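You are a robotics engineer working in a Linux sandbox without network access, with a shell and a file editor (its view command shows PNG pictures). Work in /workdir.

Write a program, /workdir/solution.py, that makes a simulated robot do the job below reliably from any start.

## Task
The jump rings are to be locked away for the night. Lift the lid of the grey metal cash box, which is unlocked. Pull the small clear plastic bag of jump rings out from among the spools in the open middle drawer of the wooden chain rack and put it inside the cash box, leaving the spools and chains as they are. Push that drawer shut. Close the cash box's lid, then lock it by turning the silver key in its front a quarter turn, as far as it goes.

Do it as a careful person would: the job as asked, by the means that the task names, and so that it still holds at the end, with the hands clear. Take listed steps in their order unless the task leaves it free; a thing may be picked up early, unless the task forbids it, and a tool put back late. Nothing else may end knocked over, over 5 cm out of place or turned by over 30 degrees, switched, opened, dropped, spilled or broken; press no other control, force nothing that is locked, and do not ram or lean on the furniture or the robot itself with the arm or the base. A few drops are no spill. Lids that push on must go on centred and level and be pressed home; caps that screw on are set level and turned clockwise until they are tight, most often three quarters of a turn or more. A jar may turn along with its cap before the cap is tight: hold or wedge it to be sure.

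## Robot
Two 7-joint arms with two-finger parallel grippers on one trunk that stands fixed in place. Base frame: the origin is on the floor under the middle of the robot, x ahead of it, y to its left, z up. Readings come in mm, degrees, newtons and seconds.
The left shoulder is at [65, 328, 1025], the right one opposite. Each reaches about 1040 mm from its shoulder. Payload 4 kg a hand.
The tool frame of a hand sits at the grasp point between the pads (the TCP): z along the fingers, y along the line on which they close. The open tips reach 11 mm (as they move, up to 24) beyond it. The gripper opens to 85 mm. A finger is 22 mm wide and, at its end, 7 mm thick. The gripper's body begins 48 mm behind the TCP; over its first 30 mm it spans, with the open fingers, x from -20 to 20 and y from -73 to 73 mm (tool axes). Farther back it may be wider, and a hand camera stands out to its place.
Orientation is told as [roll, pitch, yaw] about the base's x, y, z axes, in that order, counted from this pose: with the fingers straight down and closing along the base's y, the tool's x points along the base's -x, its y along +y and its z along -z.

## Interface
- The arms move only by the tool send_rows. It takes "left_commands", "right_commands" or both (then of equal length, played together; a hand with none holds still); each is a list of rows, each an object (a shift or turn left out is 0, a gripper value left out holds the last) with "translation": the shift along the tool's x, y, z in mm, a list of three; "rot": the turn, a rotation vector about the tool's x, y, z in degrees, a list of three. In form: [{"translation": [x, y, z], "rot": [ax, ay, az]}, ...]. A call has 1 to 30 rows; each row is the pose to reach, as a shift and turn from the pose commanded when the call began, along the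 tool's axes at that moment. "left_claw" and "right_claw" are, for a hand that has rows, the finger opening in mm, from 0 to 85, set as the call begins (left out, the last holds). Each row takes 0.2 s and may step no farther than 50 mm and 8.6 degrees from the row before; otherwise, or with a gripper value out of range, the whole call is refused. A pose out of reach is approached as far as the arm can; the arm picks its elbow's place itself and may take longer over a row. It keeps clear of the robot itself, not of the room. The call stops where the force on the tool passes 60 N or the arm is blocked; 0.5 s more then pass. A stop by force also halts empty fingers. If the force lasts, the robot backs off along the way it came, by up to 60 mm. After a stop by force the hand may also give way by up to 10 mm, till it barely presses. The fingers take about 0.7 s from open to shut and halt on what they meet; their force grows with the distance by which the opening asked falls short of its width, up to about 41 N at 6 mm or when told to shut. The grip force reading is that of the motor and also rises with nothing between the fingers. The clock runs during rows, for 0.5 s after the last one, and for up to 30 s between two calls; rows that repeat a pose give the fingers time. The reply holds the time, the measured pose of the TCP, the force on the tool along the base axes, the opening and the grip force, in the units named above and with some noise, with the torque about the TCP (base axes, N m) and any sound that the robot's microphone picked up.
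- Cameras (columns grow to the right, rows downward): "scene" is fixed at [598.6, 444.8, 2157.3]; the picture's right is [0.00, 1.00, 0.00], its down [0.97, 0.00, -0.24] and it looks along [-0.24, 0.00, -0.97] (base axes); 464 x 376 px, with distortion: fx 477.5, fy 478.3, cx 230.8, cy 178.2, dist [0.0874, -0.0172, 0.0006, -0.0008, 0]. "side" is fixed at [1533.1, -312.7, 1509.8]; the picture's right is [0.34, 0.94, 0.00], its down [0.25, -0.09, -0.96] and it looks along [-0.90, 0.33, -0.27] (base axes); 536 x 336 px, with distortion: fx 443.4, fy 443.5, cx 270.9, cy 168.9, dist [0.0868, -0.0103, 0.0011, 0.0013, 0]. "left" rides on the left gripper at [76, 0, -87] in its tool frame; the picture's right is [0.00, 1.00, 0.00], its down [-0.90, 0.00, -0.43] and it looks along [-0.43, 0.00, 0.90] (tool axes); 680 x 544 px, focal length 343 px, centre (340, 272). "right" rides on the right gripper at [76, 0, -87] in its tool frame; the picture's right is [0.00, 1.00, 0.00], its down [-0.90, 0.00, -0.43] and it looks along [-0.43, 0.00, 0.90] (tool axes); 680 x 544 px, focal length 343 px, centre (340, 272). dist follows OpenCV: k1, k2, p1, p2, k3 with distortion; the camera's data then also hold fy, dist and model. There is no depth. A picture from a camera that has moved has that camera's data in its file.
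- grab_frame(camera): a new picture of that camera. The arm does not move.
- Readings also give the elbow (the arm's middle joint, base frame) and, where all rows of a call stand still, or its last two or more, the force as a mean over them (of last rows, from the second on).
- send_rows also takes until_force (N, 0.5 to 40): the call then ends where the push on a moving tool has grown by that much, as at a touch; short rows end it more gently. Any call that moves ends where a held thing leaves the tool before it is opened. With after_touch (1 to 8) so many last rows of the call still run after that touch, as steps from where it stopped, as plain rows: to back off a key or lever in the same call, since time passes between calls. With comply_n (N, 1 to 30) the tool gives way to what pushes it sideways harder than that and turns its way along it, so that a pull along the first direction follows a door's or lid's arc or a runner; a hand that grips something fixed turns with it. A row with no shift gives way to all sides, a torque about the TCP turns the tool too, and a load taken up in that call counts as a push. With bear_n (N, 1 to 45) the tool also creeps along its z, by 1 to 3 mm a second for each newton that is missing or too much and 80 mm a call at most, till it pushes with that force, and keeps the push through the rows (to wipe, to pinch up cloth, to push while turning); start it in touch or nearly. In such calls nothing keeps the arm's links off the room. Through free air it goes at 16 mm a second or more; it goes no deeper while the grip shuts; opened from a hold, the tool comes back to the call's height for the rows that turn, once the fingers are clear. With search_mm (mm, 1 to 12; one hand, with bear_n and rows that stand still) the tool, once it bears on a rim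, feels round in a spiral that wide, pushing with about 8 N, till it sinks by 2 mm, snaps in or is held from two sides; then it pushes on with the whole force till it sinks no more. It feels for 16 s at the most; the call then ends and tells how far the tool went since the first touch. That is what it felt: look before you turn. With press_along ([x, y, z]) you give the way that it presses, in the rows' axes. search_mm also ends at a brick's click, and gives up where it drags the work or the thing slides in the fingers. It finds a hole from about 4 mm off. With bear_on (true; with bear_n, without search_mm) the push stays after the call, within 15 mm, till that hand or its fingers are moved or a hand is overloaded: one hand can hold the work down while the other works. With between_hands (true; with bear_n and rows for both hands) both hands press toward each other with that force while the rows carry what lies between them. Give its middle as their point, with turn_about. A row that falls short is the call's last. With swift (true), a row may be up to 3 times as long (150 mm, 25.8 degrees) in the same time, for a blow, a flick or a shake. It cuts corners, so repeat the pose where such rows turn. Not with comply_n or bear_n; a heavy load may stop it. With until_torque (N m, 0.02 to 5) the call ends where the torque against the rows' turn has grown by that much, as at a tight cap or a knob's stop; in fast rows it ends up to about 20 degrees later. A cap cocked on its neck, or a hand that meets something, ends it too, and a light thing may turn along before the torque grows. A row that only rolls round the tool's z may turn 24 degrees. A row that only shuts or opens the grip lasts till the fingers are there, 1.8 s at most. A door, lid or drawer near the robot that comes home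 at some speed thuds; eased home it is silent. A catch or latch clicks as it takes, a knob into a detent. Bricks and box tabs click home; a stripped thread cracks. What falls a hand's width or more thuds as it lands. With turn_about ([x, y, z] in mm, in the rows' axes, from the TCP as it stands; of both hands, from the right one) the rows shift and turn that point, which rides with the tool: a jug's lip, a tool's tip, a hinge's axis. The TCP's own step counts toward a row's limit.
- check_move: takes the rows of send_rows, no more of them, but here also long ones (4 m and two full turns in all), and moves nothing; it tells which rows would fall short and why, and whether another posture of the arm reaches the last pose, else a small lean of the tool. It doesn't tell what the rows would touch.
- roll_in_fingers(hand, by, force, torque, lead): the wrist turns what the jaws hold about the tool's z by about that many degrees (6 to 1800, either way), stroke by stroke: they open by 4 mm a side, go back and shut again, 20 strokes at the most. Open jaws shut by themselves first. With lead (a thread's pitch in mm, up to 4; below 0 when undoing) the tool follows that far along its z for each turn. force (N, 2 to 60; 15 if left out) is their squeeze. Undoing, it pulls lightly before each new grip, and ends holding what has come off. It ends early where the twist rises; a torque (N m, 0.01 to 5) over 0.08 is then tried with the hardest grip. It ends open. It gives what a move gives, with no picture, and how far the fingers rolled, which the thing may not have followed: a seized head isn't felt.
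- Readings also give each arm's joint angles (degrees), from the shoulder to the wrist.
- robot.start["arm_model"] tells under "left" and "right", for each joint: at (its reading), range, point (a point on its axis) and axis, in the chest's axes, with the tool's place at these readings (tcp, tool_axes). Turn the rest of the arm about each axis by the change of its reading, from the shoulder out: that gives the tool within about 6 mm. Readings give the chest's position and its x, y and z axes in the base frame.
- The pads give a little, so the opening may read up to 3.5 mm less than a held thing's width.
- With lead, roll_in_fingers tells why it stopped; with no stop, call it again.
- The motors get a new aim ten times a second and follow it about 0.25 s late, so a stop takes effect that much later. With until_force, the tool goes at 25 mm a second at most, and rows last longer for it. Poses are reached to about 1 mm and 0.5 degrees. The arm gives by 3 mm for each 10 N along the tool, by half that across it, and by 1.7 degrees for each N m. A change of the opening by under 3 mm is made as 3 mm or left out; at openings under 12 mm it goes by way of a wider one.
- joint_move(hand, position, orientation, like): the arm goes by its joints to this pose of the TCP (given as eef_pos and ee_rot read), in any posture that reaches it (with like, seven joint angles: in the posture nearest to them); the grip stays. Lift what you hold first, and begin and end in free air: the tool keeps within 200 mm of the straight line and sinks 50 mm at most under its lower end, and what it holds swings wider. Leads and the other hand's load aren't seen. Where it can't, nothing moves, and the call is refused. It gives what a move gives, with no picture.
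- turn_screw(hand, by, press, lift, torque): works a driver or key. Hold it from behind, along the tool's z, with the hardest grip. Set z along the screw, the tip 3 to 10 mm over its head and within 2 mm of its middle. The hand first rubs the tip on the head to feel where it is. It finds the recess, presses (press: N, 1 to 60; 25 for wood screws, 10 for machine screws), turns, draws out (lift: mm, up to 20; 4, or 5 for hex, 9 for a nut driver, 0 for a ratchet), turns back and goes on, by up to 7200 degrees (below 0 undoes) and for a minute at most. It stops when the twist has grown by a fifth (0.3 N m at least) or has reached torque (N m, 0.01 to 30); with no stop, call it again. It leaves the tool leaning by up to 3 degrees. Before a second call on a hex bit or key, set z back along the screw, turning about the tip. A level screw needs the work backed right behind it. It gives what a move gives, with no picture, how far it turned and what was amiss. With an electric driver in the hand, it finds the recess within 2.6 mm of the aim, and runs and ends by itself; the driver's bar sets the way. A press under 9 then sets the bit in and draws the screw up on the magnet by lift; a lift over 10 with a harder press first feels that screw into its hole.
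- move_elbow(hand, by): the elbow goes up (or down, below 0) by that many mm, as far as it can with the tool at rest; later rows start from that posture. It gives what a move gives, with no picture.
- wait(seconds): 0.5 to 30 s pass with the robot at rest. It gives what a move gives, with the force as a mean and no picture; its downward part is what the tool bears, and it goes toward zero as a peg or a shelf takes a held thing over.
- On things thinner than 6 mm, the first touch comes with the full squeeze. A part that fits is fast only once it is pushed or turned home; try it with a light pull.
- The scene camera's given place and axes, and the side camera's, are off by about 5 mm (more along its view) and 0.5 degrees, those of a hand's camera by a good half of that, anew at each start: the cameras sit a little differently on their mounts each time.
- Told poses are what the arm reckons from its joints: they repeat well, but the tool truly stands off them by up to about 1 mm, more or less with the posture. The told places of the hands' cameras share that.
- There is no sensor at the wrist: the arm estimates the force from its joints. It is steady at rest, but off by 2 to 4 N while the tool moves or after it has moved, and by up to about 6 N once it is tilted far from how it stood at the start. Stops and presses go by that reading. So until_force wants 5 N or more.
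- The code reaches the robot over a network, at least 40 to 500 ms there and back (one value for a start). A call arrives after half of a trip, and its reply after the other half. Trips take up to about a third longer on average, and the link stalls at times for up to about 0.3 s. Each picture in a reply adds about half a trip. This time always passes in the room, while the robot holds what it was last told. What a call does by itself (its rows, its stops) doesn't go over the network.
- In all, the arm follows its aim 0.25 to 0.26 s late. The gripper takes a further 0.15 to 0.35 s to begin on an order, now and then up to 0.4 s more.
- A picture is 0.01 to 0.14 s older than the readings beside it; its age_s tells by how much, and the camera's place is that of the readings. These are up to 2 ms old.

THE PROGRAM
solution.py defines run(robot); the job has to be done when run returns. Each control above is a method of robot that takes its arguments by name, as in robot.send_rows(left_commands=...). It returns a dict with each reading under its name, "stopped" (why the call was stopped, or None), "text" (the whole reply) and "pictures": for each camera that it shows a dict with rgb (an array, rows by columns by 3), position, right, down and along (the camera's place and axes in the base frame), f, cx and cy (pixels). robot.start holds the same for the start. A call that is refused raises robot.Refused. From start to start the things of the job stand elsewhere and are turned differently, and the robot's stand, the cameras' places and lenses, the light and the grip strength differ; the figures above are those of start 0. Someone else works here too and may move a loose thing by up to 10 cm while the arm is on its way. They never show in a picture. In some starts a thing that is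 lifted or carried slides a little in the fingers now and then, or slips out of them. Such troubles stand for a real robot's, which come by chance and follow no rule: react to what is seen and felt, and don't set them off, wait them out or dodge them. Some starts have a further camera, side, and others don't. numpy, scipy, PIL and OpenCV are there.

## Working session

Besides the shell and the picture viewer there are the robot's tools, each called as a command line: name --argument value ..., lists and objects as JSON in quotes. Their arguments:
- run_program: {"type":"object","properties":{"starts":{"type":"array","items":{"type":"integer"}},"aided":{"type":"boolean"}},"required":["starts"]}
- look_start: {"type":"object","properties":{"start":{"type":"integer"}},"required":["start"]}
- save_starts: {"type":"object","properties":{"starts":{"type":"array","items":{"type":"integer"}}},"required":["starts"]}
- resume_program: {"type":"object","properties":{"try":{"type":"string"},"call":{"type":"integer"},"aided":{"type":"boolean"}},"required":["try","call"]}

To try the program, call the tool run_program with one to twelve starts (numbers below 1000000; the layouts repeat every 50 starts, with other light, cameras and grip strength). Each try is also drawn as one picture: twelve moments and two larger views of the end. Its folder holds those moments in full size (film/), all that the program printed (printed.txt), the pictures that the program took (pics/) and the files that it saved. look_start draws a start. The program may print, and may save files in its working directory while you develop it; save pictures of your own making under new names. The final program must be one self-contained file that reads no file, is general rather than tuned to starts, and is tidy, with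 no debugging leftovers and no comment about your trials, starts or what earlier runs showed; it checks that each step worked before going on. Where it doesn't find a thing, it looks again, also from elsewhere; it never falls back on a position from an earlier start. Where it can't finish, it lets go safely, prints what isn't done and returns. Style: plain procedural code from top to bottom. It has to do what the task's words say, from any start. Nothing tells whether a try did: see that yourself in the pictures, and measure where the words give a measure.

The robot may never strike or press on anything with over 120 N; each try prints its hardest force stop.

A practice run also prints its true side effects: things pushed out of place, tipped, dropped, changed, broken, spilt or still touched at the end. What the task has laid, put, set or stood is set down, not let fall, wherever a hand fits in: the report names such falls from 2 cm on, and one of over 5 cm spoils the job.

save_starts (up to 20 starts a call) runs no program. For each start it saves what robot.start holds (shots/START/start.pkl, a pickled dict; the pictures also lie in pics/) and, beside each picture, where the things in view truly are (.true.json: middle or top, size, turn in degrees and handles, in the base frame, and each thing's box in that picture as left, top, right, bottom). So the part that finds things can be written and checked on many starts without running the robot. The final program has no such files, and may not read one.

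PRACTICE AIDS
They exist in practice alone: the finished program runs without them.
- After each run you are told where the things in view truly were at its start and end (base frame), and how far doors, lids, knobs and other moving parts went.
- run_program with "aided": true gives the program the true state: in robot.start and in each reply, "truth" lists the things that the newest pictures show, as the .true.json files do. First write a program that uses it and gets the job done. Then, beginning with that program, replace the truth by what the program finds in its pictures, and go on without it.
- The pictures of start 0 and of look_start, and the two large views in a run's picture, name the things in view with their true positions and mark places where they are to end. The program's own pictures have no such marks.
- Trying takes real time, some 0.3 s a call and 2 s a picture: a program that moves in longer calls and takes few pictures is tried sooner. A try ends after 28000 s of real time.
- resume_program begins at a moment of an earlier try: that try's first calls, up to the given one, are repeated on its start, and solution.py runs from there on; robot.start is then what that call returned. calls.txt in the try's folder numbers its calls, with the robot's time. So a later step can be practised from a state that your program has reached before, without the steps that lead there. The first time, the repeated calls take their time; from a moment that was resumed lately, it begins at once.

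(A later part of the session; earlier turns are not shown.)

```bash
cd /workdir && ls && cat build.sh && cat src/a_base.py src/b_arm.py
```

```text
_e.py
_t.py
bagcrop.py
build.sh
crop.py
dev.py
dev2.py
drag.py
e1.py
e2.py
e3.py
ed.py
ev.py
fallback_014.py
fl.sh
geo.py
grid.py
ident.py
kin.py
lib0.py
lib1.py
model0.py
mont.py
o1.txt
o2.txt
pics
queue.txt
runs
shots
simcarry.py
simplan.py
simunfold.py
solution.py
src
src_030
src_aided
start0
stats.py
t1.py
t2.py
t3.py
t4.py
t5.py
tab.py
tbag.py
tbag2.py
tbag3.py
tbox0.py
tbox1.py
tcal.py
tcal2.py
tflat.py
tglob.py
tglobr.py
tin.py
tloc.py
tmem.py
tmpv.py
track0.py
track1.py
tres.py
truth.py
twide.py
v
#!/bin/bash
cd /workdir; cat src/{a_base,b_arm,c_vision,d_paths,e_job}.py "$@" > solution.py; python -m pyflakes solution.py 2>/dev/null; python -c "import ast;ast.parse(open('solution.py').read())"
"""Lock the bag of jump rings away in the cash box.

Lengths are in mm and angles in degrees. A pose is a pair (position, rotation matrix).
Box frame: on the table under the key, x into the box, y to the left.
Rack frame: on the table under the open drawer, x into the rack, y to the left.
"""
import itertools

import cv2
import numpy as np
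from scipy.spatial.transform import Rotation

HANDS = ('left', 'right')
DOWN = np.diag([-1.0, 1.0, -1.0])
TABLE = 940.0
PARK = np.array([0.0, -35.0, 0.0, 65.0, 0.0, 95.0, 0.0])

HINGE = np.array([169.0, 0.0, 54.0])
LID_OPEN = 105.0
LIP_Y = -60.0
LIP_EDGE = (-9.0, 57.0)
RIM_EDGE = (4.0, 55.0)
RIM_PINCH = (6.5, 55.0)
KEY_HEAD = np.array([-23.0, 0.0, 30.0])
DRAWER_TRAVEL = 125.0
DRAWER_FLOOR = 140.0
BAG_WIDTH, BAG_HEIGHT = 42.0, 63.0
BLURS = np.array([1.0, 1.6, 2.6, 4.2, 7.0, 11.0, 18.0])
UNIT = np.float32(1024)

world = {}


class GiveUp(Exception):
    """A step can't be finished."""


# ---------------------------------------------------------------- geometry

def turn(axis, degrees):
    return Rotation.from_rotvec(np.radians(degrees) * np.eye(3)['xyz'.index(axis)]).as_matrix()


def aim(heading, tilt, roll=0.0):
    """Tool axes that point down, tilted forward along the heading, with the camera on top at roll 0."""
    return turn('z', heading) @ turn('y', -tilt) @ turn('z', 180) @ DOWN @ turn('z', roll)


def tip_length(opening):
    """How far the finger tips reach beyond the TCP."""
    return 24 + 57.15 * (np.sqrt(1 - (opening / 114.3 - 0.103) ** 2) - 0.9947)


def frame(place):
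    """The pose of a thing at (x, y, z, yaw, ...)."""
    return np.array(place[:3], float), turn('z', place[3])


def placed(place, poses):
    """Poses in a thing's frame, told in the base frame."""
    origin, axes = frame(place)
    return [(origin + axes @ np.asarray(p, float), axes @ R) for p, R in poses]


def subdivide(start, poses, step, swing):
    """Poses along the way, at most a step and a swing apart."""
    out = []
    for (p, R), (q, Q) in zip([start] + poses, poses):
        spin = Rotation.from_matrix(R.T @ Q).as_rotvec()
        n = int(np.ceil(max(1, np.linalg.norm(q - p) / step, np.degrees(np.linalg.norm(spin)) / swing)))
        out += [(p + (q - p) * k, R @ Rotation.from_rotvec(spin * k).as_matrix()) for k in np.arange(1, n + 1) / n]
    return out


# ---------------------------------------------------------------- the arms

def tool_pose(hand, reading=None):
    reading = reading or world['reading']
    R = Rotation.from_euler('xyz', reading[hand + '_ee_rot'], degrees=True).as_matrix() @ DOWN
    return np.array(reading[hand + '_eef_pos'], float), R


def joints(hand):
    return np.array(world['reading'][hand + '_joint angles'], float)


def opening(hand):
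    return world['reading'][hand + '_width']


def forward(hand, q):
    """Joint points, joint axes, TCP and tool axes for a stack of postures."""
    model = world['model'][hand]
    R = np.tile(np.eye(3), (len(q), 1, 1))
    shift = np.tile(np.array(world['reading']['chest position'], float), (len(q), 1))
    points, axes = [], []
    for i, (point, axis) in enumerate(zip(np.array(model['point']), np.array(model['axis']))):
        points.append(R @ point + shift)
        axes.append(R @ axis)
        R = R @ Rotation.from_rotvec(np.outer(np.radians(q[:, i] - model['at'][i]), axis)).as_matrix()
        shift = points[-1] - R @ point
    return np.stack(points, 1), np.stack(axes, 1), R @ model['tcp'] + shift, R @ np.array(model['tool_axes']).T


def shoulder_of(hand):
    return forward(hand, PARK[None])[0][0, 1]


def solve(hand, q, pose, rounds):
    """Move a stack of postures to a pose with the least joint motion; also gives how far each falls short."""
    low, high = np.array(world['model'][hand]['range']).T
    for _ in range(rounds):
        points, axes, p, R = forward(hand, q)
        error = np.hstack([pose[0] - p, 300 * Rotation.from_matrix(pose[1] @ R.transpose(0, 2, 1)).as_rotvec()])
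        J = np.concatenate([np.cross(axes, p[:, None] - points), 300 * axes], 2)
        step = (J @ np.linalg.solve(J.transpose(0, 2, 1) @ J + 25 * np.eye(6), error[..., None]))[..., 0]
        step /= np.maximum(1, np.abs(step).max(1, keepdims=True) / 0.4)
        q = np.clip(q + np.degrees(step), low, high)
    return q, np.linalg.norm(error, axis=1)


def arm_balls(hand, q, fingers):
    """Balls (centres, radii) that cover the arm from above the shoulder on."""
    points, _, p, R = forward(hand, q)
    shoulder, elbow, wrist = points[:, 1], points[:, 3], points[:, 5]
    links = [shoulder + (elbow - shoulder) * k for k in (0.35, 0.55, 0.8, 1)]
    links += [elbow + (wrist - elbow) * k for k in (0.25, 0.5, 0.75, 1)]
    tool = [(0, 0, -260, 50), (0, 0, -210, 46), (0, 0, -160, 46), (0, 0, -115, 38),
            (80, 0, -97, 28), (58, 0, -185, 32), (-50, 0, -125, 20)]
    if fingers:
        tool += [(0, 45, -55, 30), (0, -45, -55, 30), (0, 30, -5, 25), (0, -30, -5, 25), (0, 0, 10, 20)]
        tool += [(*corner, 10) for corner in world.get('held', ())]
    tool = np.array(tool, float)
    centres = np.concatenate([np.stack(links, 1), p[:, None] + tool[:, :3] @ R.transpose(0, 2, 1)], 1)
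    return centres, np.r_[np.full(len(links), 55.0), tool[:, 3]]


def blocks(moving):
    """What the arms must keep off, as (pose, low corner, high corner), but for the part that is being moved."""
    base = (np.zeros(3), np.eye(3))
    out = [(base, (-2000, -2000, 0), (2000, 2000, TABLE - 15)), (base, (-70, -45, 0), (60, 45, 1620)),
           (base, (-70, -75, 1480), (110, 75, 1620))]
    if 'rack' in world:
        rack = frame(world['rack'])
        shut = DRAWER_TRAVEL - world['rack'][4] * (moving != 'drawer')
        out += [(rack, (75, -205, 0), (330, 205, 250)), (rack, (100, -205, 250), (330, 205, 395)),
                (rack, (20, -205, 0), (75, 205, 110)), (rack, (shut - 60, -187, 105), (110, 187, 185)),
                (rack, (shut - 35, -187, 185), (shut - 19, 187, 230)),
                (rack, (shut - 50, 170, 185), (shut - 10, 187, 240)),
                (rack, (shut - 50, -187, 185), (shut - 10, -170, 240)),
                (rack, (30, 205, 0), (330, 480, 480)), (rack, (-2000, 480, 0), (330, 2000, 2000)),
                (rack, (380, -2000, 0), (2000, 2000, 2000))]
    if 'box' in world:
        box = frame(world['box'])
        out += [(box, (0, -125, 0), (4, 125, 54)), (box, (165, -125, 0), (169, 125, 54)),
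                (box, (0, -125, 0), (169, -121, 54)), (box, (0, 121, 0), (169, 125, 54))]
        if moving != 'lid':
            hinge, = placed(world['box'], [(HINGE, turn('y', world['box'][4]))])
            out.append((hinge, (-178, -125, 0), (0, 125, 29)))
    return out


def clearance(hand, q, fingers=False, moving=None):
    """The least distance from the arm to the room and to the other arm, for each posture."""
    centres, radii = arm_balls(hand, q, fingers)
    other = HANDS[hand == 'left']
    others, other_radii = arm_balls(other, PARK[None], True)
    gaps = [(np.linalg.norm(centres[:, :, None] - others[0], axis=3) - other_radii).min(2) - 25]
    for (origin, axes), low, high in blocks(moving):
        local = (centres - origin) @ axes
        gaps.append(np.linalg.norm(local - np.clip(local, low, high), axis=2))
    return (np.min(gaps, 0) - radii).min(1)


def rate(hand, path, moving=None, onward=False):
    """The best posture in which to begin a path, or onward the present one, and its cost."""
    low, high = np.array(world['model'][hand]['range']).T
    dx, dy, _ = path[0][0] - 200 * path[0][1][:, 2] - shoulder_of(hand)
    upright = np.array([np.degrees(np.arctan2(dy, dx)) * (1 if hand == 'right' else -1), 10, 0, 90, 0, 45, 0])
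    scatter = np.random.default_rng(0).uniform(-1, 1, (40, 7)) * (70, 45, 70, 35, 80, 70, 110)
    seeds = joints(hand)[None] if onward else upright + scatter * np.linspace(0, 1.3, 40)[:, None]
    first, short = solve(hand, np.clip(seeds, low, high), path[0], 22)
    track = [first]
    for pose in subdivide(path[0], path[1:], 45, 14):
        q, miss = solve(hand, track[-1], pose, 3)
        track.append(q)
        short = np.maximum(short, miss)
    track = np.array(track)
    room = clearance(hand, track.reshape(-1, 7), moving=moving).reshape(track.shape[:2]).min(0)
    slack = np.minimum(track - low, high - track).min(0)
    cost = 50 * short + 60 * (np.maximum(0, 1 - slack / (40, 30, 40, 20, 40, 20, 40)) ** 2).sum(1)
    cost += np.maximum(0, 35 - room) ** 2 / 15 + 400 * (room < 0)
    cost += np.abs(first - upright)[:, [0, 2, 4]] @ (0.05, 0.1, 0.04)
    cost += np.abs(np.diff(track, axis=0)).max((0, 2), initial=0) / 3
    return first[cost.argmin()], cost.min()


def plan(path_of, options, hands=HANDS, moving=None, onward=False):
    """Choose the hand, option and posture that suit a path best. Options are (extra cost, arguments)."""
    best = (400, None)
    for extra, option in sorted(options, key=lambda o: o[0]):
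        for hand in hands:
            if extra < best[0]:
                q, cost = rate(hand, path_of(*option), moving, onward)
                cost += 8 * (hand != world.get('busy', hand))
                if cost + extra < best[0]:
                    best = (cost + extra, (hand, option, q))
    if best[1] is None:
        raise GiveUp('it is out of reach')
    return best[1]


def travel(hand, goal):
    """Go through free air to a posture, by the clearest of many routes; tells whether it came to no stop."""
    start = joints(hand)
    detours = np.random.default_rng(0).uniform(-1, 1, (80, 7)) * (20, 30, 20, 30, 15, 35, 0) - (0, 15, 0, 0, 0, 0, 0)
    vias = (start + goal) / 2 + detours * np.linspace(0, 1.3, 80)[:, None]
    vias = np.clip(vias, *(np.array(world['model'][hand]['range']) + (5, -5)).T)
    lines = np.concatenate([np.linspace(start, vias, 12), np.linspace(vias, goal, 12)])
    room = np.minimum(clearance(hand, lines.reshape(-1, 7), fingers=True).reshape(24, -1), 50)
    choice = np.argmax(room.min(0) + room.mean(0) - np.linspace(0, 8, 80) - 5 * (np.arange(80) > 0))
    route = [start, vias[choice], goal] if choice else [start, goal]
    return all(np.abs(b - a).max() < 2 or joint_leg(hand, a, b, 3) for a, b in zip(route, route[1:]))


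def joint_leg(hand, a, b, splits):
    """One straight move in joint space, in halves where the robot refuses it whole."""
    robot = world['robot']
    _, _, p, R = forward(hand, b[None])
    angles = Rotation.from_matrix(R[0] @ DOWN).as_euler('xyz', degrees=True)
    try:
        world['reading'] = robot.joint_move(hand=hand, position=p[0].tolist(), orientation=angles.tolist(),
                                            like=b.tolist())
    except robot.Refused:
        if not splits:
            raise GiveUp('the arm finds no way')
        return joint_leg(hand, a, (a + b) / 2, splits - 1) and joint_leg(hand, (a + b) / 2, b, splits - 1)
    return not world['reading']['stopped']


def move(hand, poses, claw=None, step=35.0, swing=7.0, **limits):
    """Follow poses in straight lines; tells whether the hand got to the last one."""
    way = subdivide(tool_pose(hand), poses, step, swing)
    while way:
        p, R = tool_pose(hand)
        rows = [{'translation': (R.T @ (q - p)).tolist(),
                 'rot': Rotation.from_matrix(R.T @ Q).as_rotvec(degrees=True).tolist()} for q, Q in way[:30]]
        order = {hand + '_commands': rows, **limits}
        if claw is not None:
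            order[hand + '_claw'], claw = claw, None
        world['reading'] = world['robot'].send_rows(**order)
        done = len(rows)
        if world['reading']['stopped']:
            if 'held' in world or 'left the tool' not in world['reading']['text']:
                return False
            done = 1 + int(np.argmin([np.linalg.norm(q - tool_pose(hand)[0]) for q, _ in way[:30]]))
        way = subdivide(tool_pose(hand), way[done:], 45, 8.4)
    return np.linalg.norm(tool_pose(hand)[0] - poses[-1][0]) < 15


def grip(hand, claw):
    move(hand, [tool_pose(hand)], claw)
    return opening(hand)


def stand_by(path_of, options, hands=HANDS, moving=None):
    """Bring the hand that suits a path best to the path's first pose, with the other arm parked."""
    hand, option, posture = plan(path_of, options, hands, moving)
    if world.get('busy', hand) != hand and not travel(world['busy'], PARK):
        raise GiveUp('an arm was stopped on its way')
    world['busy'] = hand
    if not travel(hand, posture) and 'held' not in world:
        raise GiveUp('an arm was stopped on its way')
    return hand, option
```

```bash
cd /workdir && cat src/d_paths.py src/e_job.py
```

```text
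# ---------------------------------------------------------------- paths of the hand

def view_path(place, target, distance, heading, tilt, steeper=14):
    """A pose from which the hand's camera has a thing's point in the clear part of its picture."""
    R = aim(heading, tilt)
    camera = np.array(target) - distance * aim(heading, tilt - steeper)[:, 2]
    return placed(place, [(camera - R @ (76, 0, -87), R)])


def scan_path(middle, heading, tilt):
    """Three poses side by side that look steeply down into the drawer."""
    targets = [(35, middle, 200) + aside * turn('z', heading)[:, 1] for aside in (-45, 0, 45)]
    return [view_path(world['rack'], target, 230, heading, tilt, 22)[0] for target in targets]


def lid_pose(angle, slant, edge, depth, gap):
    """The lower pad against an edge of the lid, its tip a depth beyond; slant is the tool's tilt to the lid."""
    R = aim(0, slant - angle, 90)
    contact = HINGE + turn('y', angle) @ (np.array([edge[0], LIP_Y, edge[1]]) - HINGE)
    upward = turn('y', angle - slant)[:, 0]
    return contact + upward * gap / 2 - R[:, 2] * (tip_length(gap) - depth), R


def lift_path(last_tilt):
    """Hover, stand before the lip, slip a finger under it, raise the lid past its balance and draw back."""
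    path = [lid_pose(0, 50, (-50, 150), 8, 50), lid_pose(0, 50, (-28, 62), 8, 50),
            lid_pose(0, 50, (-20, 53.5), 8, 50), lid_pose(0, 50, (-8.5, 53.5), 8, 50)]
    path += [lid_pose(a, a + np.interp(a, (20, 90), (50, last_tilt)), (-8.5, 57), 8.5, 50) for a in range(0, 91, 3)]
    return placed(world['box'], path + [(path[-1][0] + (-110, 0, 15), path[-1][1])])


def pinch_path(tilt, ahead, depth, roll):
    """Hover, stand over the bag, lower the pads round its top edge, draw it out and lift it clear."""
    heading = world['bag'][3]
    R = aim(heading, tilt, roll)
    corner = world['bag'][:3] + turn('z', heading) @ (ahead, 0, -depth)
    tcp = corner + 11 * R[:, 0] - 24 * R[:, 2]
    drawn = aim(heading, tilt + 9 * (tilt > 45), roll)
    back = turn('z', heading)[:, 0] * (-25 if tilt < 45 else -70)
    return [(tcp + back + (0, 0, 90), drawn), (tcp + back / 5 + (0, 0, depth + 14), R), (tcp, R),
            (tcp + 24 * (R - drawn)[:, 2] + (0, 0, 56), drawn), (tcp + back + (0, 0, 125), drawn)]


def nip_path(way, tilt):
    """Hover, stand over the fallen bag with a finger beside each long edge, and feel for the table."""
    R = aim(world['bag'][3] + way, tilt)
    tcp = world['bag'][:3] + 11 * np.sign(tilt) * R[:, 0] - tip_length(54) * R[:, 2]
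    return [(tcp + (0, 0, z), R) for z in (110, 10, -6)]


def lay_path(heading, lean, tilt, aside):
    """Hover, bring the leaning bag down on to the box's floor, and draw back."""
    R = turn('z', heading) @ turn('x', lean) @ aim(0, tilt)
    corners = world['held'] @ R.T
    knuckles = [R @ (x, 62 * -np.sign(lean), -55) for x in (-25, 25)]
    span = np.vstack([corners, knuckles])[:, :2]
    tcp = np.array([*((85, aside) - (span.min(0) + span.max(0)) / 2), -corners[:, 2].min()])
    away = -14 * R[:, 2] + (0, 0, 8)
    return placed(world['box'], [(tcp - 70 * R[:, 2] + (0, 0, 90), R), (tcp + (0, 0, 15), R), (tcp, R),
                                 (tcp + away, R), (tcp - 50 * R[:, 2] + (0, 0, 110), R)])


def carry_path(hand, back, *option):
    """From over the drawer, along the rack's front and round its corner, on to the path that lays the bag down."""
    (p, R), path = tool_pose(hand), lay_path(*option)
    origin, axes = frame(world['rack'])
    here, there = (p - origin) @ axes, (path[0][0] - origin) @ axes
    corner = origin + axes @ (here[0] - back, np.clip(there[1], min(here[1], -280), 280), here[2])
    spin = Rotation.from_matrix(R.T @ path[0][1]).as_rotvec()
    return [(p, R), (corner, R @ Rotation.from_rotvec(0.4 * spin).as_matrix())] + path


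def push_path(side, heading, tilt):
    """Hover, stand before a cheek of the drawer, push it nearly and then fully home, and draw back."""
    R = aim(heading, tilt, 90)
    shut = DRAWER_TRAVEL - world['rack'][4]
    stops = ((shut - 75, 70), (shut - 20, 0), (DRAWER_TRAVEL - 22, 0), (DRAWER_TRAVEL + 8, 0), (0, 70))
    return placed(world['rack'], [(np.array([x - 50, side * 180, 195 + z]) - 24 * R[:, 2], R) for x, z in stops])


def lower_paths(slant):
    """The stages of closing the lid: it is pinched at its front wall, then handed over to the lower finger."""
    def along(angles, slants, edge, depths, gap, n):
        return [lid_pose(a, s, edge, d, gap) for a, s, d in zip(*(np.linspace(*e, n) for e in (angles, slants, depths)))]

    stages = [[lid_pose(LID_OPEN, slant, (-25, 55), -90, 16)],
              [lid_pose(LID_OPEN, slant, RIM_PINCH, -28, 16)],
              [lid_pose(LID_OPEN, slant, RIM_PINCH, 15, 16)],
              along((LID_OPEN, 65), (slant, 147), RIM_PINCH, (15, 15), 16, 15),
              along((62, 62), (142, 134), RIM_EDGE, (18, 14), 24, 3),
              along((57, 55), (126, 100), RIM_EDGE, (19, 9), 44, 7)
              + along((51, 27), (97, 80), RIM_EDGE, (9, 8), 44, 7)
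              + along((24, 14), (74, 64), LIP_EDGE, (7.5, 7.5), 44, 7),
              along((12, 4), (62, 54), LIP_EDGE, (7, 7), 44, 6)
              + along((3, -1.5), (53, 48.5), LIP_EDGE, (7, 7), 44, 16),
              [lid_pose(0, 50, (-28, 54), 7, 44), lid_pose(0, 50, (-50, 150), 7, 44)]]
    return [placed(world['box'], stage) for stage in stages]


def key_path(first, last, depth, tilt):
    """Hover, stand off the key, take its head between the pads, swing it through, and draw back."""
    path = []
    for angle, back in [(first / 2, 135), (first, 40)] + [(a, 0) for a in np.linspace(first, last, 15)] \
            + [(last, 30), (last / 2, 135)]:
        R = turn('x', angle) @ aim(0, tilt)
        path.append((KEY_HEAD - R[:, 2] * (24 - depth + back), R))
    return placed(world['box'], path)


VIEWS = [(abs(heading) / 6 + abs(tilt - 45) / 3, (heading, tilt))
         for heading in (0, -25, 25, -50, 50) for tilt in (30, 45, 60)]
SCANS = [(abs(heading) / 6 + (tilt - 32), (heading, tilt))
         for heading in (0, -25, 25) for tilt in (32, 42, 52, 62)]
LIFTS = [(0, (50,)), (4, (62,)), (10, (72,))]
PINCHES = [(0, (30, -10, 15, 0)), (8, (40, -5, 13, 0)), (40, (50, 10, 10, 0)), (80, (58, 18, 8, 8))]
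NIPS = [(abs(tilt - 20) / 4, (way, tilt)) for way in (0, 180) for tilt in (20, 8, 35, -8, -20)]
LAYS = [(extra + abs(aside) / 10 + 55 - lean, (heading * side, lean * side, tilt, aside))
        for extra, heading, tilt in ((0, 0, 5), (2, 30, 30), (3, 0, 30), (3, 30, 5), (3, -30, 5), (5, 55, 30),
                                     (10, 0, 42), (20, -20, 40), (20, 10, 52))
        for side in (-1, 1) for aside in (0, -35, 35) for lean in (55, 42)]
PUSHES = [(abs(heading) / 2 + (70 - tilt) / 4 + 4 * (side > 0), (side, heading, tilt))
          for side in (-1, 1) for heading in (0, -20, 20) for tilt in (70, 50, 30)]
LOWERS = [(0, (155,)), (3, (163,)), (8, (170,)), (8, (148,))]
TURNS = [(0, (30,)), (6, (20,)), (6, (42,)), (15, (10,))]



# ---------------------------------------------------------------- finding things

def look(hand):
    return as_view(grab(hand), hand)


def unfold():
    """Draw both hands up and toward their shoulders, fold the arms with the cameras on top, and calibrate those."""
    for hand in HANDS:
        p, R = tool_pose(hand)
        outward = (p - shoulder_of(hand)) * (1, 1, 0)
        outward /= np.linalg.norm(outward)
        tipped = Rotation.from_rotvec(np.cross(outward, (0, 0, 8)), degrees=True).as_matrix() @ R
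        move(hand, [(p - 80 * outward + (0, 0, 80), tipped)])
        if world['reading']['stopped'] or not joint_leg(hand, joints(hand), PARK, 3):
            raise GiveUp('an arm was stopped on its way')
    world['mount'] = {hand: calibrate(hand, [world['robot'].start, grab(hand)]) for hand in HANDS}


def locate(shots):
    """Search the whole table for the rack and the shut box in (reading, camera) pairs; tells whether both show."""
    views = [as_view(*shot) for shot in shots]
    rack, sure = fit(views, rack_parts, (550, 100, TABLE, 0, DRAWER_TRAVEL), (500, 800, 0, 85, 0), 16, 100000)
    box, surer = fit(views, box_parts, (550, 100, TABLE, 0, 0, 90), (500, 800, 0, 85, 0, 0), 16, 100000, grey_lid)
    if min(sure, surer) > 0.17:
        world.update(rack=rack, box=box)
    return 'box' in world


def survey():
    """Find the box and the rack from afar, with the hands' cameras panned if need be, and then from close by."""
    start = world['robot'].start
    shots = [(start, camera) for camera in start['pictures']]
    shots += [(grab(camera), camera) for camera in start['pictures'] if camera not in HANDS]
    for pan in (0, 30, -30):
        for hand in HANDS:
            travel(hand, PARK + (0, 0, 0, 0, pan, 0, 0))
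            shots.append((grab(hand), hand))
            travel(hand, PARK)
        if locate(shots):
            try:
                inspect_rack()
                inspect_box()
                return
            except GiveUp:
                travel(world.pop('busy', 'left'), PARK)
                del world['rack'], world['box']
    raise GiveUp('the cash box or the rack is not to be found')


def overviews(name, target, distance, hands):
    """Views of a thing, each from somewhere else, for as long as the caller asks for more."""
    options = list(VIEWS)
    for _ in range(3):
        hand, option = stand_by(lambda *o: view_path(world[name], target, distance, *o), options, hands)
        options = [o for o in options if o[1][0] != option[0]]
        yield look(hand)
    raise GiveUp('the %s is not to be seen' % name)


def inspect_rack():
    for view in overviews('rack', (30, 0, 200), 310, HANDS):
        place, quality = fit([view], rack_parts, world['rack'], (60, 60, 2, 10, 5), 7, 10000)
        if quality > 0.3:
            world['rack'] = place
            return


def inspect_drawer():
    """Measure how far the drawer is out."""
    for view in overviews('rack', (70, 0, 200), 330, HANDS):
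        place, quality = fit([view], rack_parts, np.r_[world['rack'][:4], 60], (0, 0, 0, 0, 70), 2, 200)
        if quality > 0.2:
            world['rack'] = place
            return


def inspect_box(hands=HANDS):
    """Find the box again, open or shut, even if it has been moved; gives the view of it."""
    x, y, _, yaw = world['box'][:4]
    for view in overviews('box', (85, 0, 60), 360, hands):
        fits = [fit([view], box_parts, (x, y, TABLE, yaw, lid, 45), (130, 130, 3, 30, 2, 50), 10, 25000)
                for lid in (0, LID_OPEN)]
        place, quality = max(fits, key=lambda f: f[1])
        if quality > 0.42:
            world['box'] = place
            return view


def refine_box(hand, lid_play=0):
    """Correct the box's place from close by; tells whether it was seen there."""
    x, y, _, yaw, lid, _ = world['box']
    place, quality = fit([look(hand)], box_parts, (x, y, TABLE, yaw, lid, 45), (11, 11, 3, 3, lid_play, 50), 2, 6000)
    seen = quality > 0.4 and np.abs(place[:2] - (x, y)).max() < 10
    if seen:
        world['box'] = place
    return seen


def approach_box(path_of, options, claw, hands=HANDS, moving=None):
    """Bring a hand to the first pose of a path, and do so anew if it doesn't see the box where it stood."""
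    for again in (False, True):
        hand, option = stand_by(path_of, options, hands, moving)
        grip(hand, claw)
        if refine_box(hand) or again:
            return hand, option
        inspect_box(hands)


def refine_bag(hand):
    """Correct the bag's place from over it; tells whether it was seen there."""
    place, quality = fit_bag([look(hand)], world['bag'], (22, 10, 0, 12), 4000)
    if quality > 0.6:
        world['bag'] = place
    return quality > 0.6


def approach_bag():
    """Search the drawer, stretch by stretch, till an open hand hovers over the bag and sees it edge on."""
    origin, axes = frame(world['rack'])
    among = np.r_[origin + axes @ (40, 0, DRAWER_FLOOR + BAG_HEIGHT), world['rack'][3]]
    for middle in (0, 90, -90):
        hand, option = stand_by(lambda *o: scan_path(middle, *o), SCANS)
        views = [look(hand) for pose in scan_path(middle, *option) if move(hand, [pose], 85)]
        world['bag'], quality = fit_bag(views, among, (40, 165, 0, 90), 60000)
        if quality > 0.36:
            hand, option = stand_by(pinch_path, PINCHES)
            if refine_bag(hand):
                grip(hand, 22)
                return hand, option
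    raise GiveUp('the bag is not to be seen in the drawer')


def spot_fallen_bag():
    """Look for the bag on the table between rack and box, from two places; tells whether it lies there."""
    for view in itertools.islice(overviews('rack', (50, -300, 0), 320, HANDS), 2):
        world['bag'], quality = fit_fallen_bag(view)
        if quality > 0.38:
            return True
    return False


def holding(hand):
    return opening(hand) > 0.25


# ---------------------------------------------------------------- the steps

def raise_lid(hand, option):
    """Slip a finger under the lid's lip and raise the lid past its balance; tells whether all of that went through."""
    if not (move(hand, lift_path(*option)[1:2], until_force=10) and refine_box(hand)):
        return False
    path = lift_path(*option)
    return move(hand, path[1:4], step=10) and move(hand, path[4:], step=25)


def open_lid():
    for _ in range(4):
        hand, option = approach_box(lift_path, LIFTS, 50, moving='lid')
        if not raise_lid(hand, option):
            withdraw(hand)
        inspect_box()
        if world['box'][4] > 90:
            return
    raise GiveUp('the lid stays down')


def take_bag():
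    """Pinch the bag's top edge and draw it up out of its gap; gives the hand that has it and ways to lay it down."""
    for _ in range(4):
        hand, option = approach_bag()
        if move(hand, pinch_path(*option)[1:2], until_force=10) and refine_bag(hand):
            path = pinch_path(*option)
            move(hand, path[1:3], step=5, until_force=12)
            if 0.25 < grip(hand, 0) < 5:
                p, R = tool_pose(hand)
                corners = [(x * BAG_WIDTH / 2, 0, -z * BAG_HEIGHT) for x in (-1, 1) for z in (0, 1)]
                world['held'] = (world['bag'][:3] + corners @ turn('z', world['bag'][3]).T - p) @ R
                if move(hand, path[3:4], step=6) and move(hand, path[4:], step=20) and holding(hand):
                    return hand, LAYS
                del world['held']
            grip(hand, 22)
        move(hand, pinch_path(*option)[:1])
    raise GiveUp('the bag does not stay in the fingers')


def take_fallen_bag():
    """If the bag has fallen on the table, nip it lightly by its long edges and lift it flat."""
    for _ in range(6):
        if not spot_fallen_bag():
            return None
        hand, (way, tilt) = stand_by(nip_path, NIPS)
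        path = nip_path(way, tilt)
        if move(hand, path[1:2], claw=54, until_force=10):
            move(hand, path[2:], step=1.5, until_force=6)
            for claw in (45, 39.5):
                p, R = tool_pose(hand)
                move(hand, [(p, R)] * 8, claw, bear_n=5, press_along=(-R[2]).tolist())
            if move(hand, path[1:2], step=3) and world['reading'][hand + '_grasp_force'] > 1.5:
                corners = [(x * BAG_HEIGHT / 2, y * BAG_WIDTH / 2, 0) for x in (-1, 1) for y in (-1, 1)]
                world['held'] = (world['bag'][:3] + corners @ turn('z', world['bag'][3]).T - p) @ R
                move(hand, path[:1], step=15)
                return hand, [(0, (heading, 0, tilt, 0)) for heading in range(0, 360, 20)]
        grip(hand, 54)
        move(hand, path[:1])
    return None


def lay_bag(hand, lays):
    """Carry the bag to the box, low over drawer and table, and lay it on the box's floor."""
    carries = [(extra + back / 4, (back, *option)) for extra, option in lays for back in (0, 70, 150)]
    _, (back, *option), _ = plan(lambda *o: carry_path(hand, *o), carries, (hand,), onward=True)
    move(hand, carry_path(hand, back, *option)[1:3], step=25, swing=5)
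    if holding(hand) and not refine_box(hand):
        inspect_box((hand,))
        _, option = stand_by(lay_path, lays, (hand,))
    path = lay_path(*option)
    if holding(hand) and move(hand, path[1:2], step=20):
        move(hand, path[2:3], step=1.5, until_force=6)
        del world['held']
        for wider in (11, 14):
            grip(hand, opening(hand) + wider)
        move(hand, path[3:], step=20)
    world.pop('held', None)


def stow_bag():
    for attempt in range(4):
        lay_bag(*(attempt and take_fallen_bag() or take_bag()))
        if pale_area(inspect_box()) > 400:
            return
    raise GiveUp('the bag is not in the box')


def shut_drawer():
    """Push a cheek of the drawer with shut fingers till the drawer is home."""
    for _ in range(3):
        hand, option = stand_by(push_path, PUSHES, moving='drawer')
        path = push_path(*option)
        if move(hand, path[1:2], claw=0) and move(hand, path[2:3], step=10, until_force=30):
            move(hand, path[3:4], step=4, until_force=15)
        move(hand, path[4:])
        world['rack'][4] = 0
        inspect_drawer()
        if world['rack'][4] < 7:
            return
    raise GiveUp('the drawer stays out')


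def lower_lid(hand, option):
    """Pinch the lid's front wall, tip it on to the lower finger and ease it down; tells whether that went through."""
    stages = lower_paths(*option)
    if not (move(hand, stages[1] + stages[2], step=10) and grip(hand, 12) > 13 and move(hand, stages[3])):
        return False
    grip(hand, 24)
    if not move(hand, stages[4], step=10):
        return False
    grip(hand, 44)
    world['box'][4] = 58
    refine_box(hand, 8)
    if not move(hand, lower_paths(*option)[5], step=10):
        return False
    world['box'][4] = 14
    refine_box(hand, 4)
    for _ in range(3):
        stages = lower_paths(*option)
        if move(hand, stages[6], step=10, until_force=7):
            return move(hand, stages[7], step=20)
        world['box'][:3] -= 3 * frame(world['box'])[1][:, 0]
    return False


def close_lid():
    inspect_box()
    for _ in range(3):
        hand, option = approach_box(lambda slant: sum(lower_paths(slant), []), LOWERS, 34, moving='lid')
        if lower_lid(hand, option):
            world['box'][4] = 0
        else:
            withdraw(hand)
            world['box'][4] = LID_OPEN
        inspect_box()
        if world['box'][4] < 1.5:
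            return
    raise GiveUp('the lid stays up')


def swing_key(first, last, depth, claw, least):
    """Grip the key's head and, if it is that wide, swing it round its axis; gives the width held at the end."""
    hand, option = approach_box(lambda tilt: key_path(first, last, depth, tilt), TURNS, claw)
    path, width = key_path(first, last, depth, *option), 0
    if move(hand, path[1:2]) and move(hand, path[2:3], step=10, until_force=10):
        if grip(hand, 0) > least and move(hand, path[3:-2]):
            width = opening(hand)
        grip(hand, opening(hand) + 14)
    p, R = tool_pose(hand)
    move(hand, [(p - 30 * R[:, 2], R), path[-1]])
    refine_box(hand)
    return width


def lock_box():
    """Turn the level key half way by its edges, then by its faces till it stands upright at its stop."""
    for _ in range(3):
        swing_key(0, 42, 6, 34, 18)
        if 1.5 < swing_key(-22, 3, 10, 30, 1.5) < 5 and world['box'][5] < 25:
            return
    raise GiveUp('the key does not turn')


def withdraw(hand):
    """Open the fingers a little, and draw the hand back along them and up."""
    grip(hand, min(85, opening(hand) + 20))
    p, R = tool_pose(hand)
    move(hand, [(p - 35 * R[:, 2], R), (p - 60 * R[:, 2] + (0, 0, 70), R)], step=20)


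def let_go():
    """Lower what the busy hand still holds till it touches, and take the hand away."""
    hand = world.get('busy', 'left')
    p, R = tool_pose(hand)
    if world.pop('held', None) is not None and holding(hand):
        move(hand, [(np.r_[p[:2], TABLE + 40], R)], step=10, until_force=7)
    withdraw(hand)


def run(robot):
    world.clear()
    world.update(robot=robot, reading=robot.start, model=robot.start['arm_model'])
    steps = [('open the cash box', open_lid), ('put the bag in it', stow_bag), ('shut the drawer', shut_drawer),
             ('close the lid', close_lid), ('lock the box', lock_box)]
    try:
        unfold()
        survey()
        while steps:
            steps[0][1]()
            del steps[0]
    except (GiveUp, robot.Refused) as reason:
        print('Not done: %s (%s).' % (', '.join(name for name, _ in steps), reason))
    try:
        if steps:
            let_go()
        travel(world.get('busy', 'left'), PARK)
    except (GiveUp, robot.Refused) as reason:
        print('The arm is not folded away (%s).' % reason)
```

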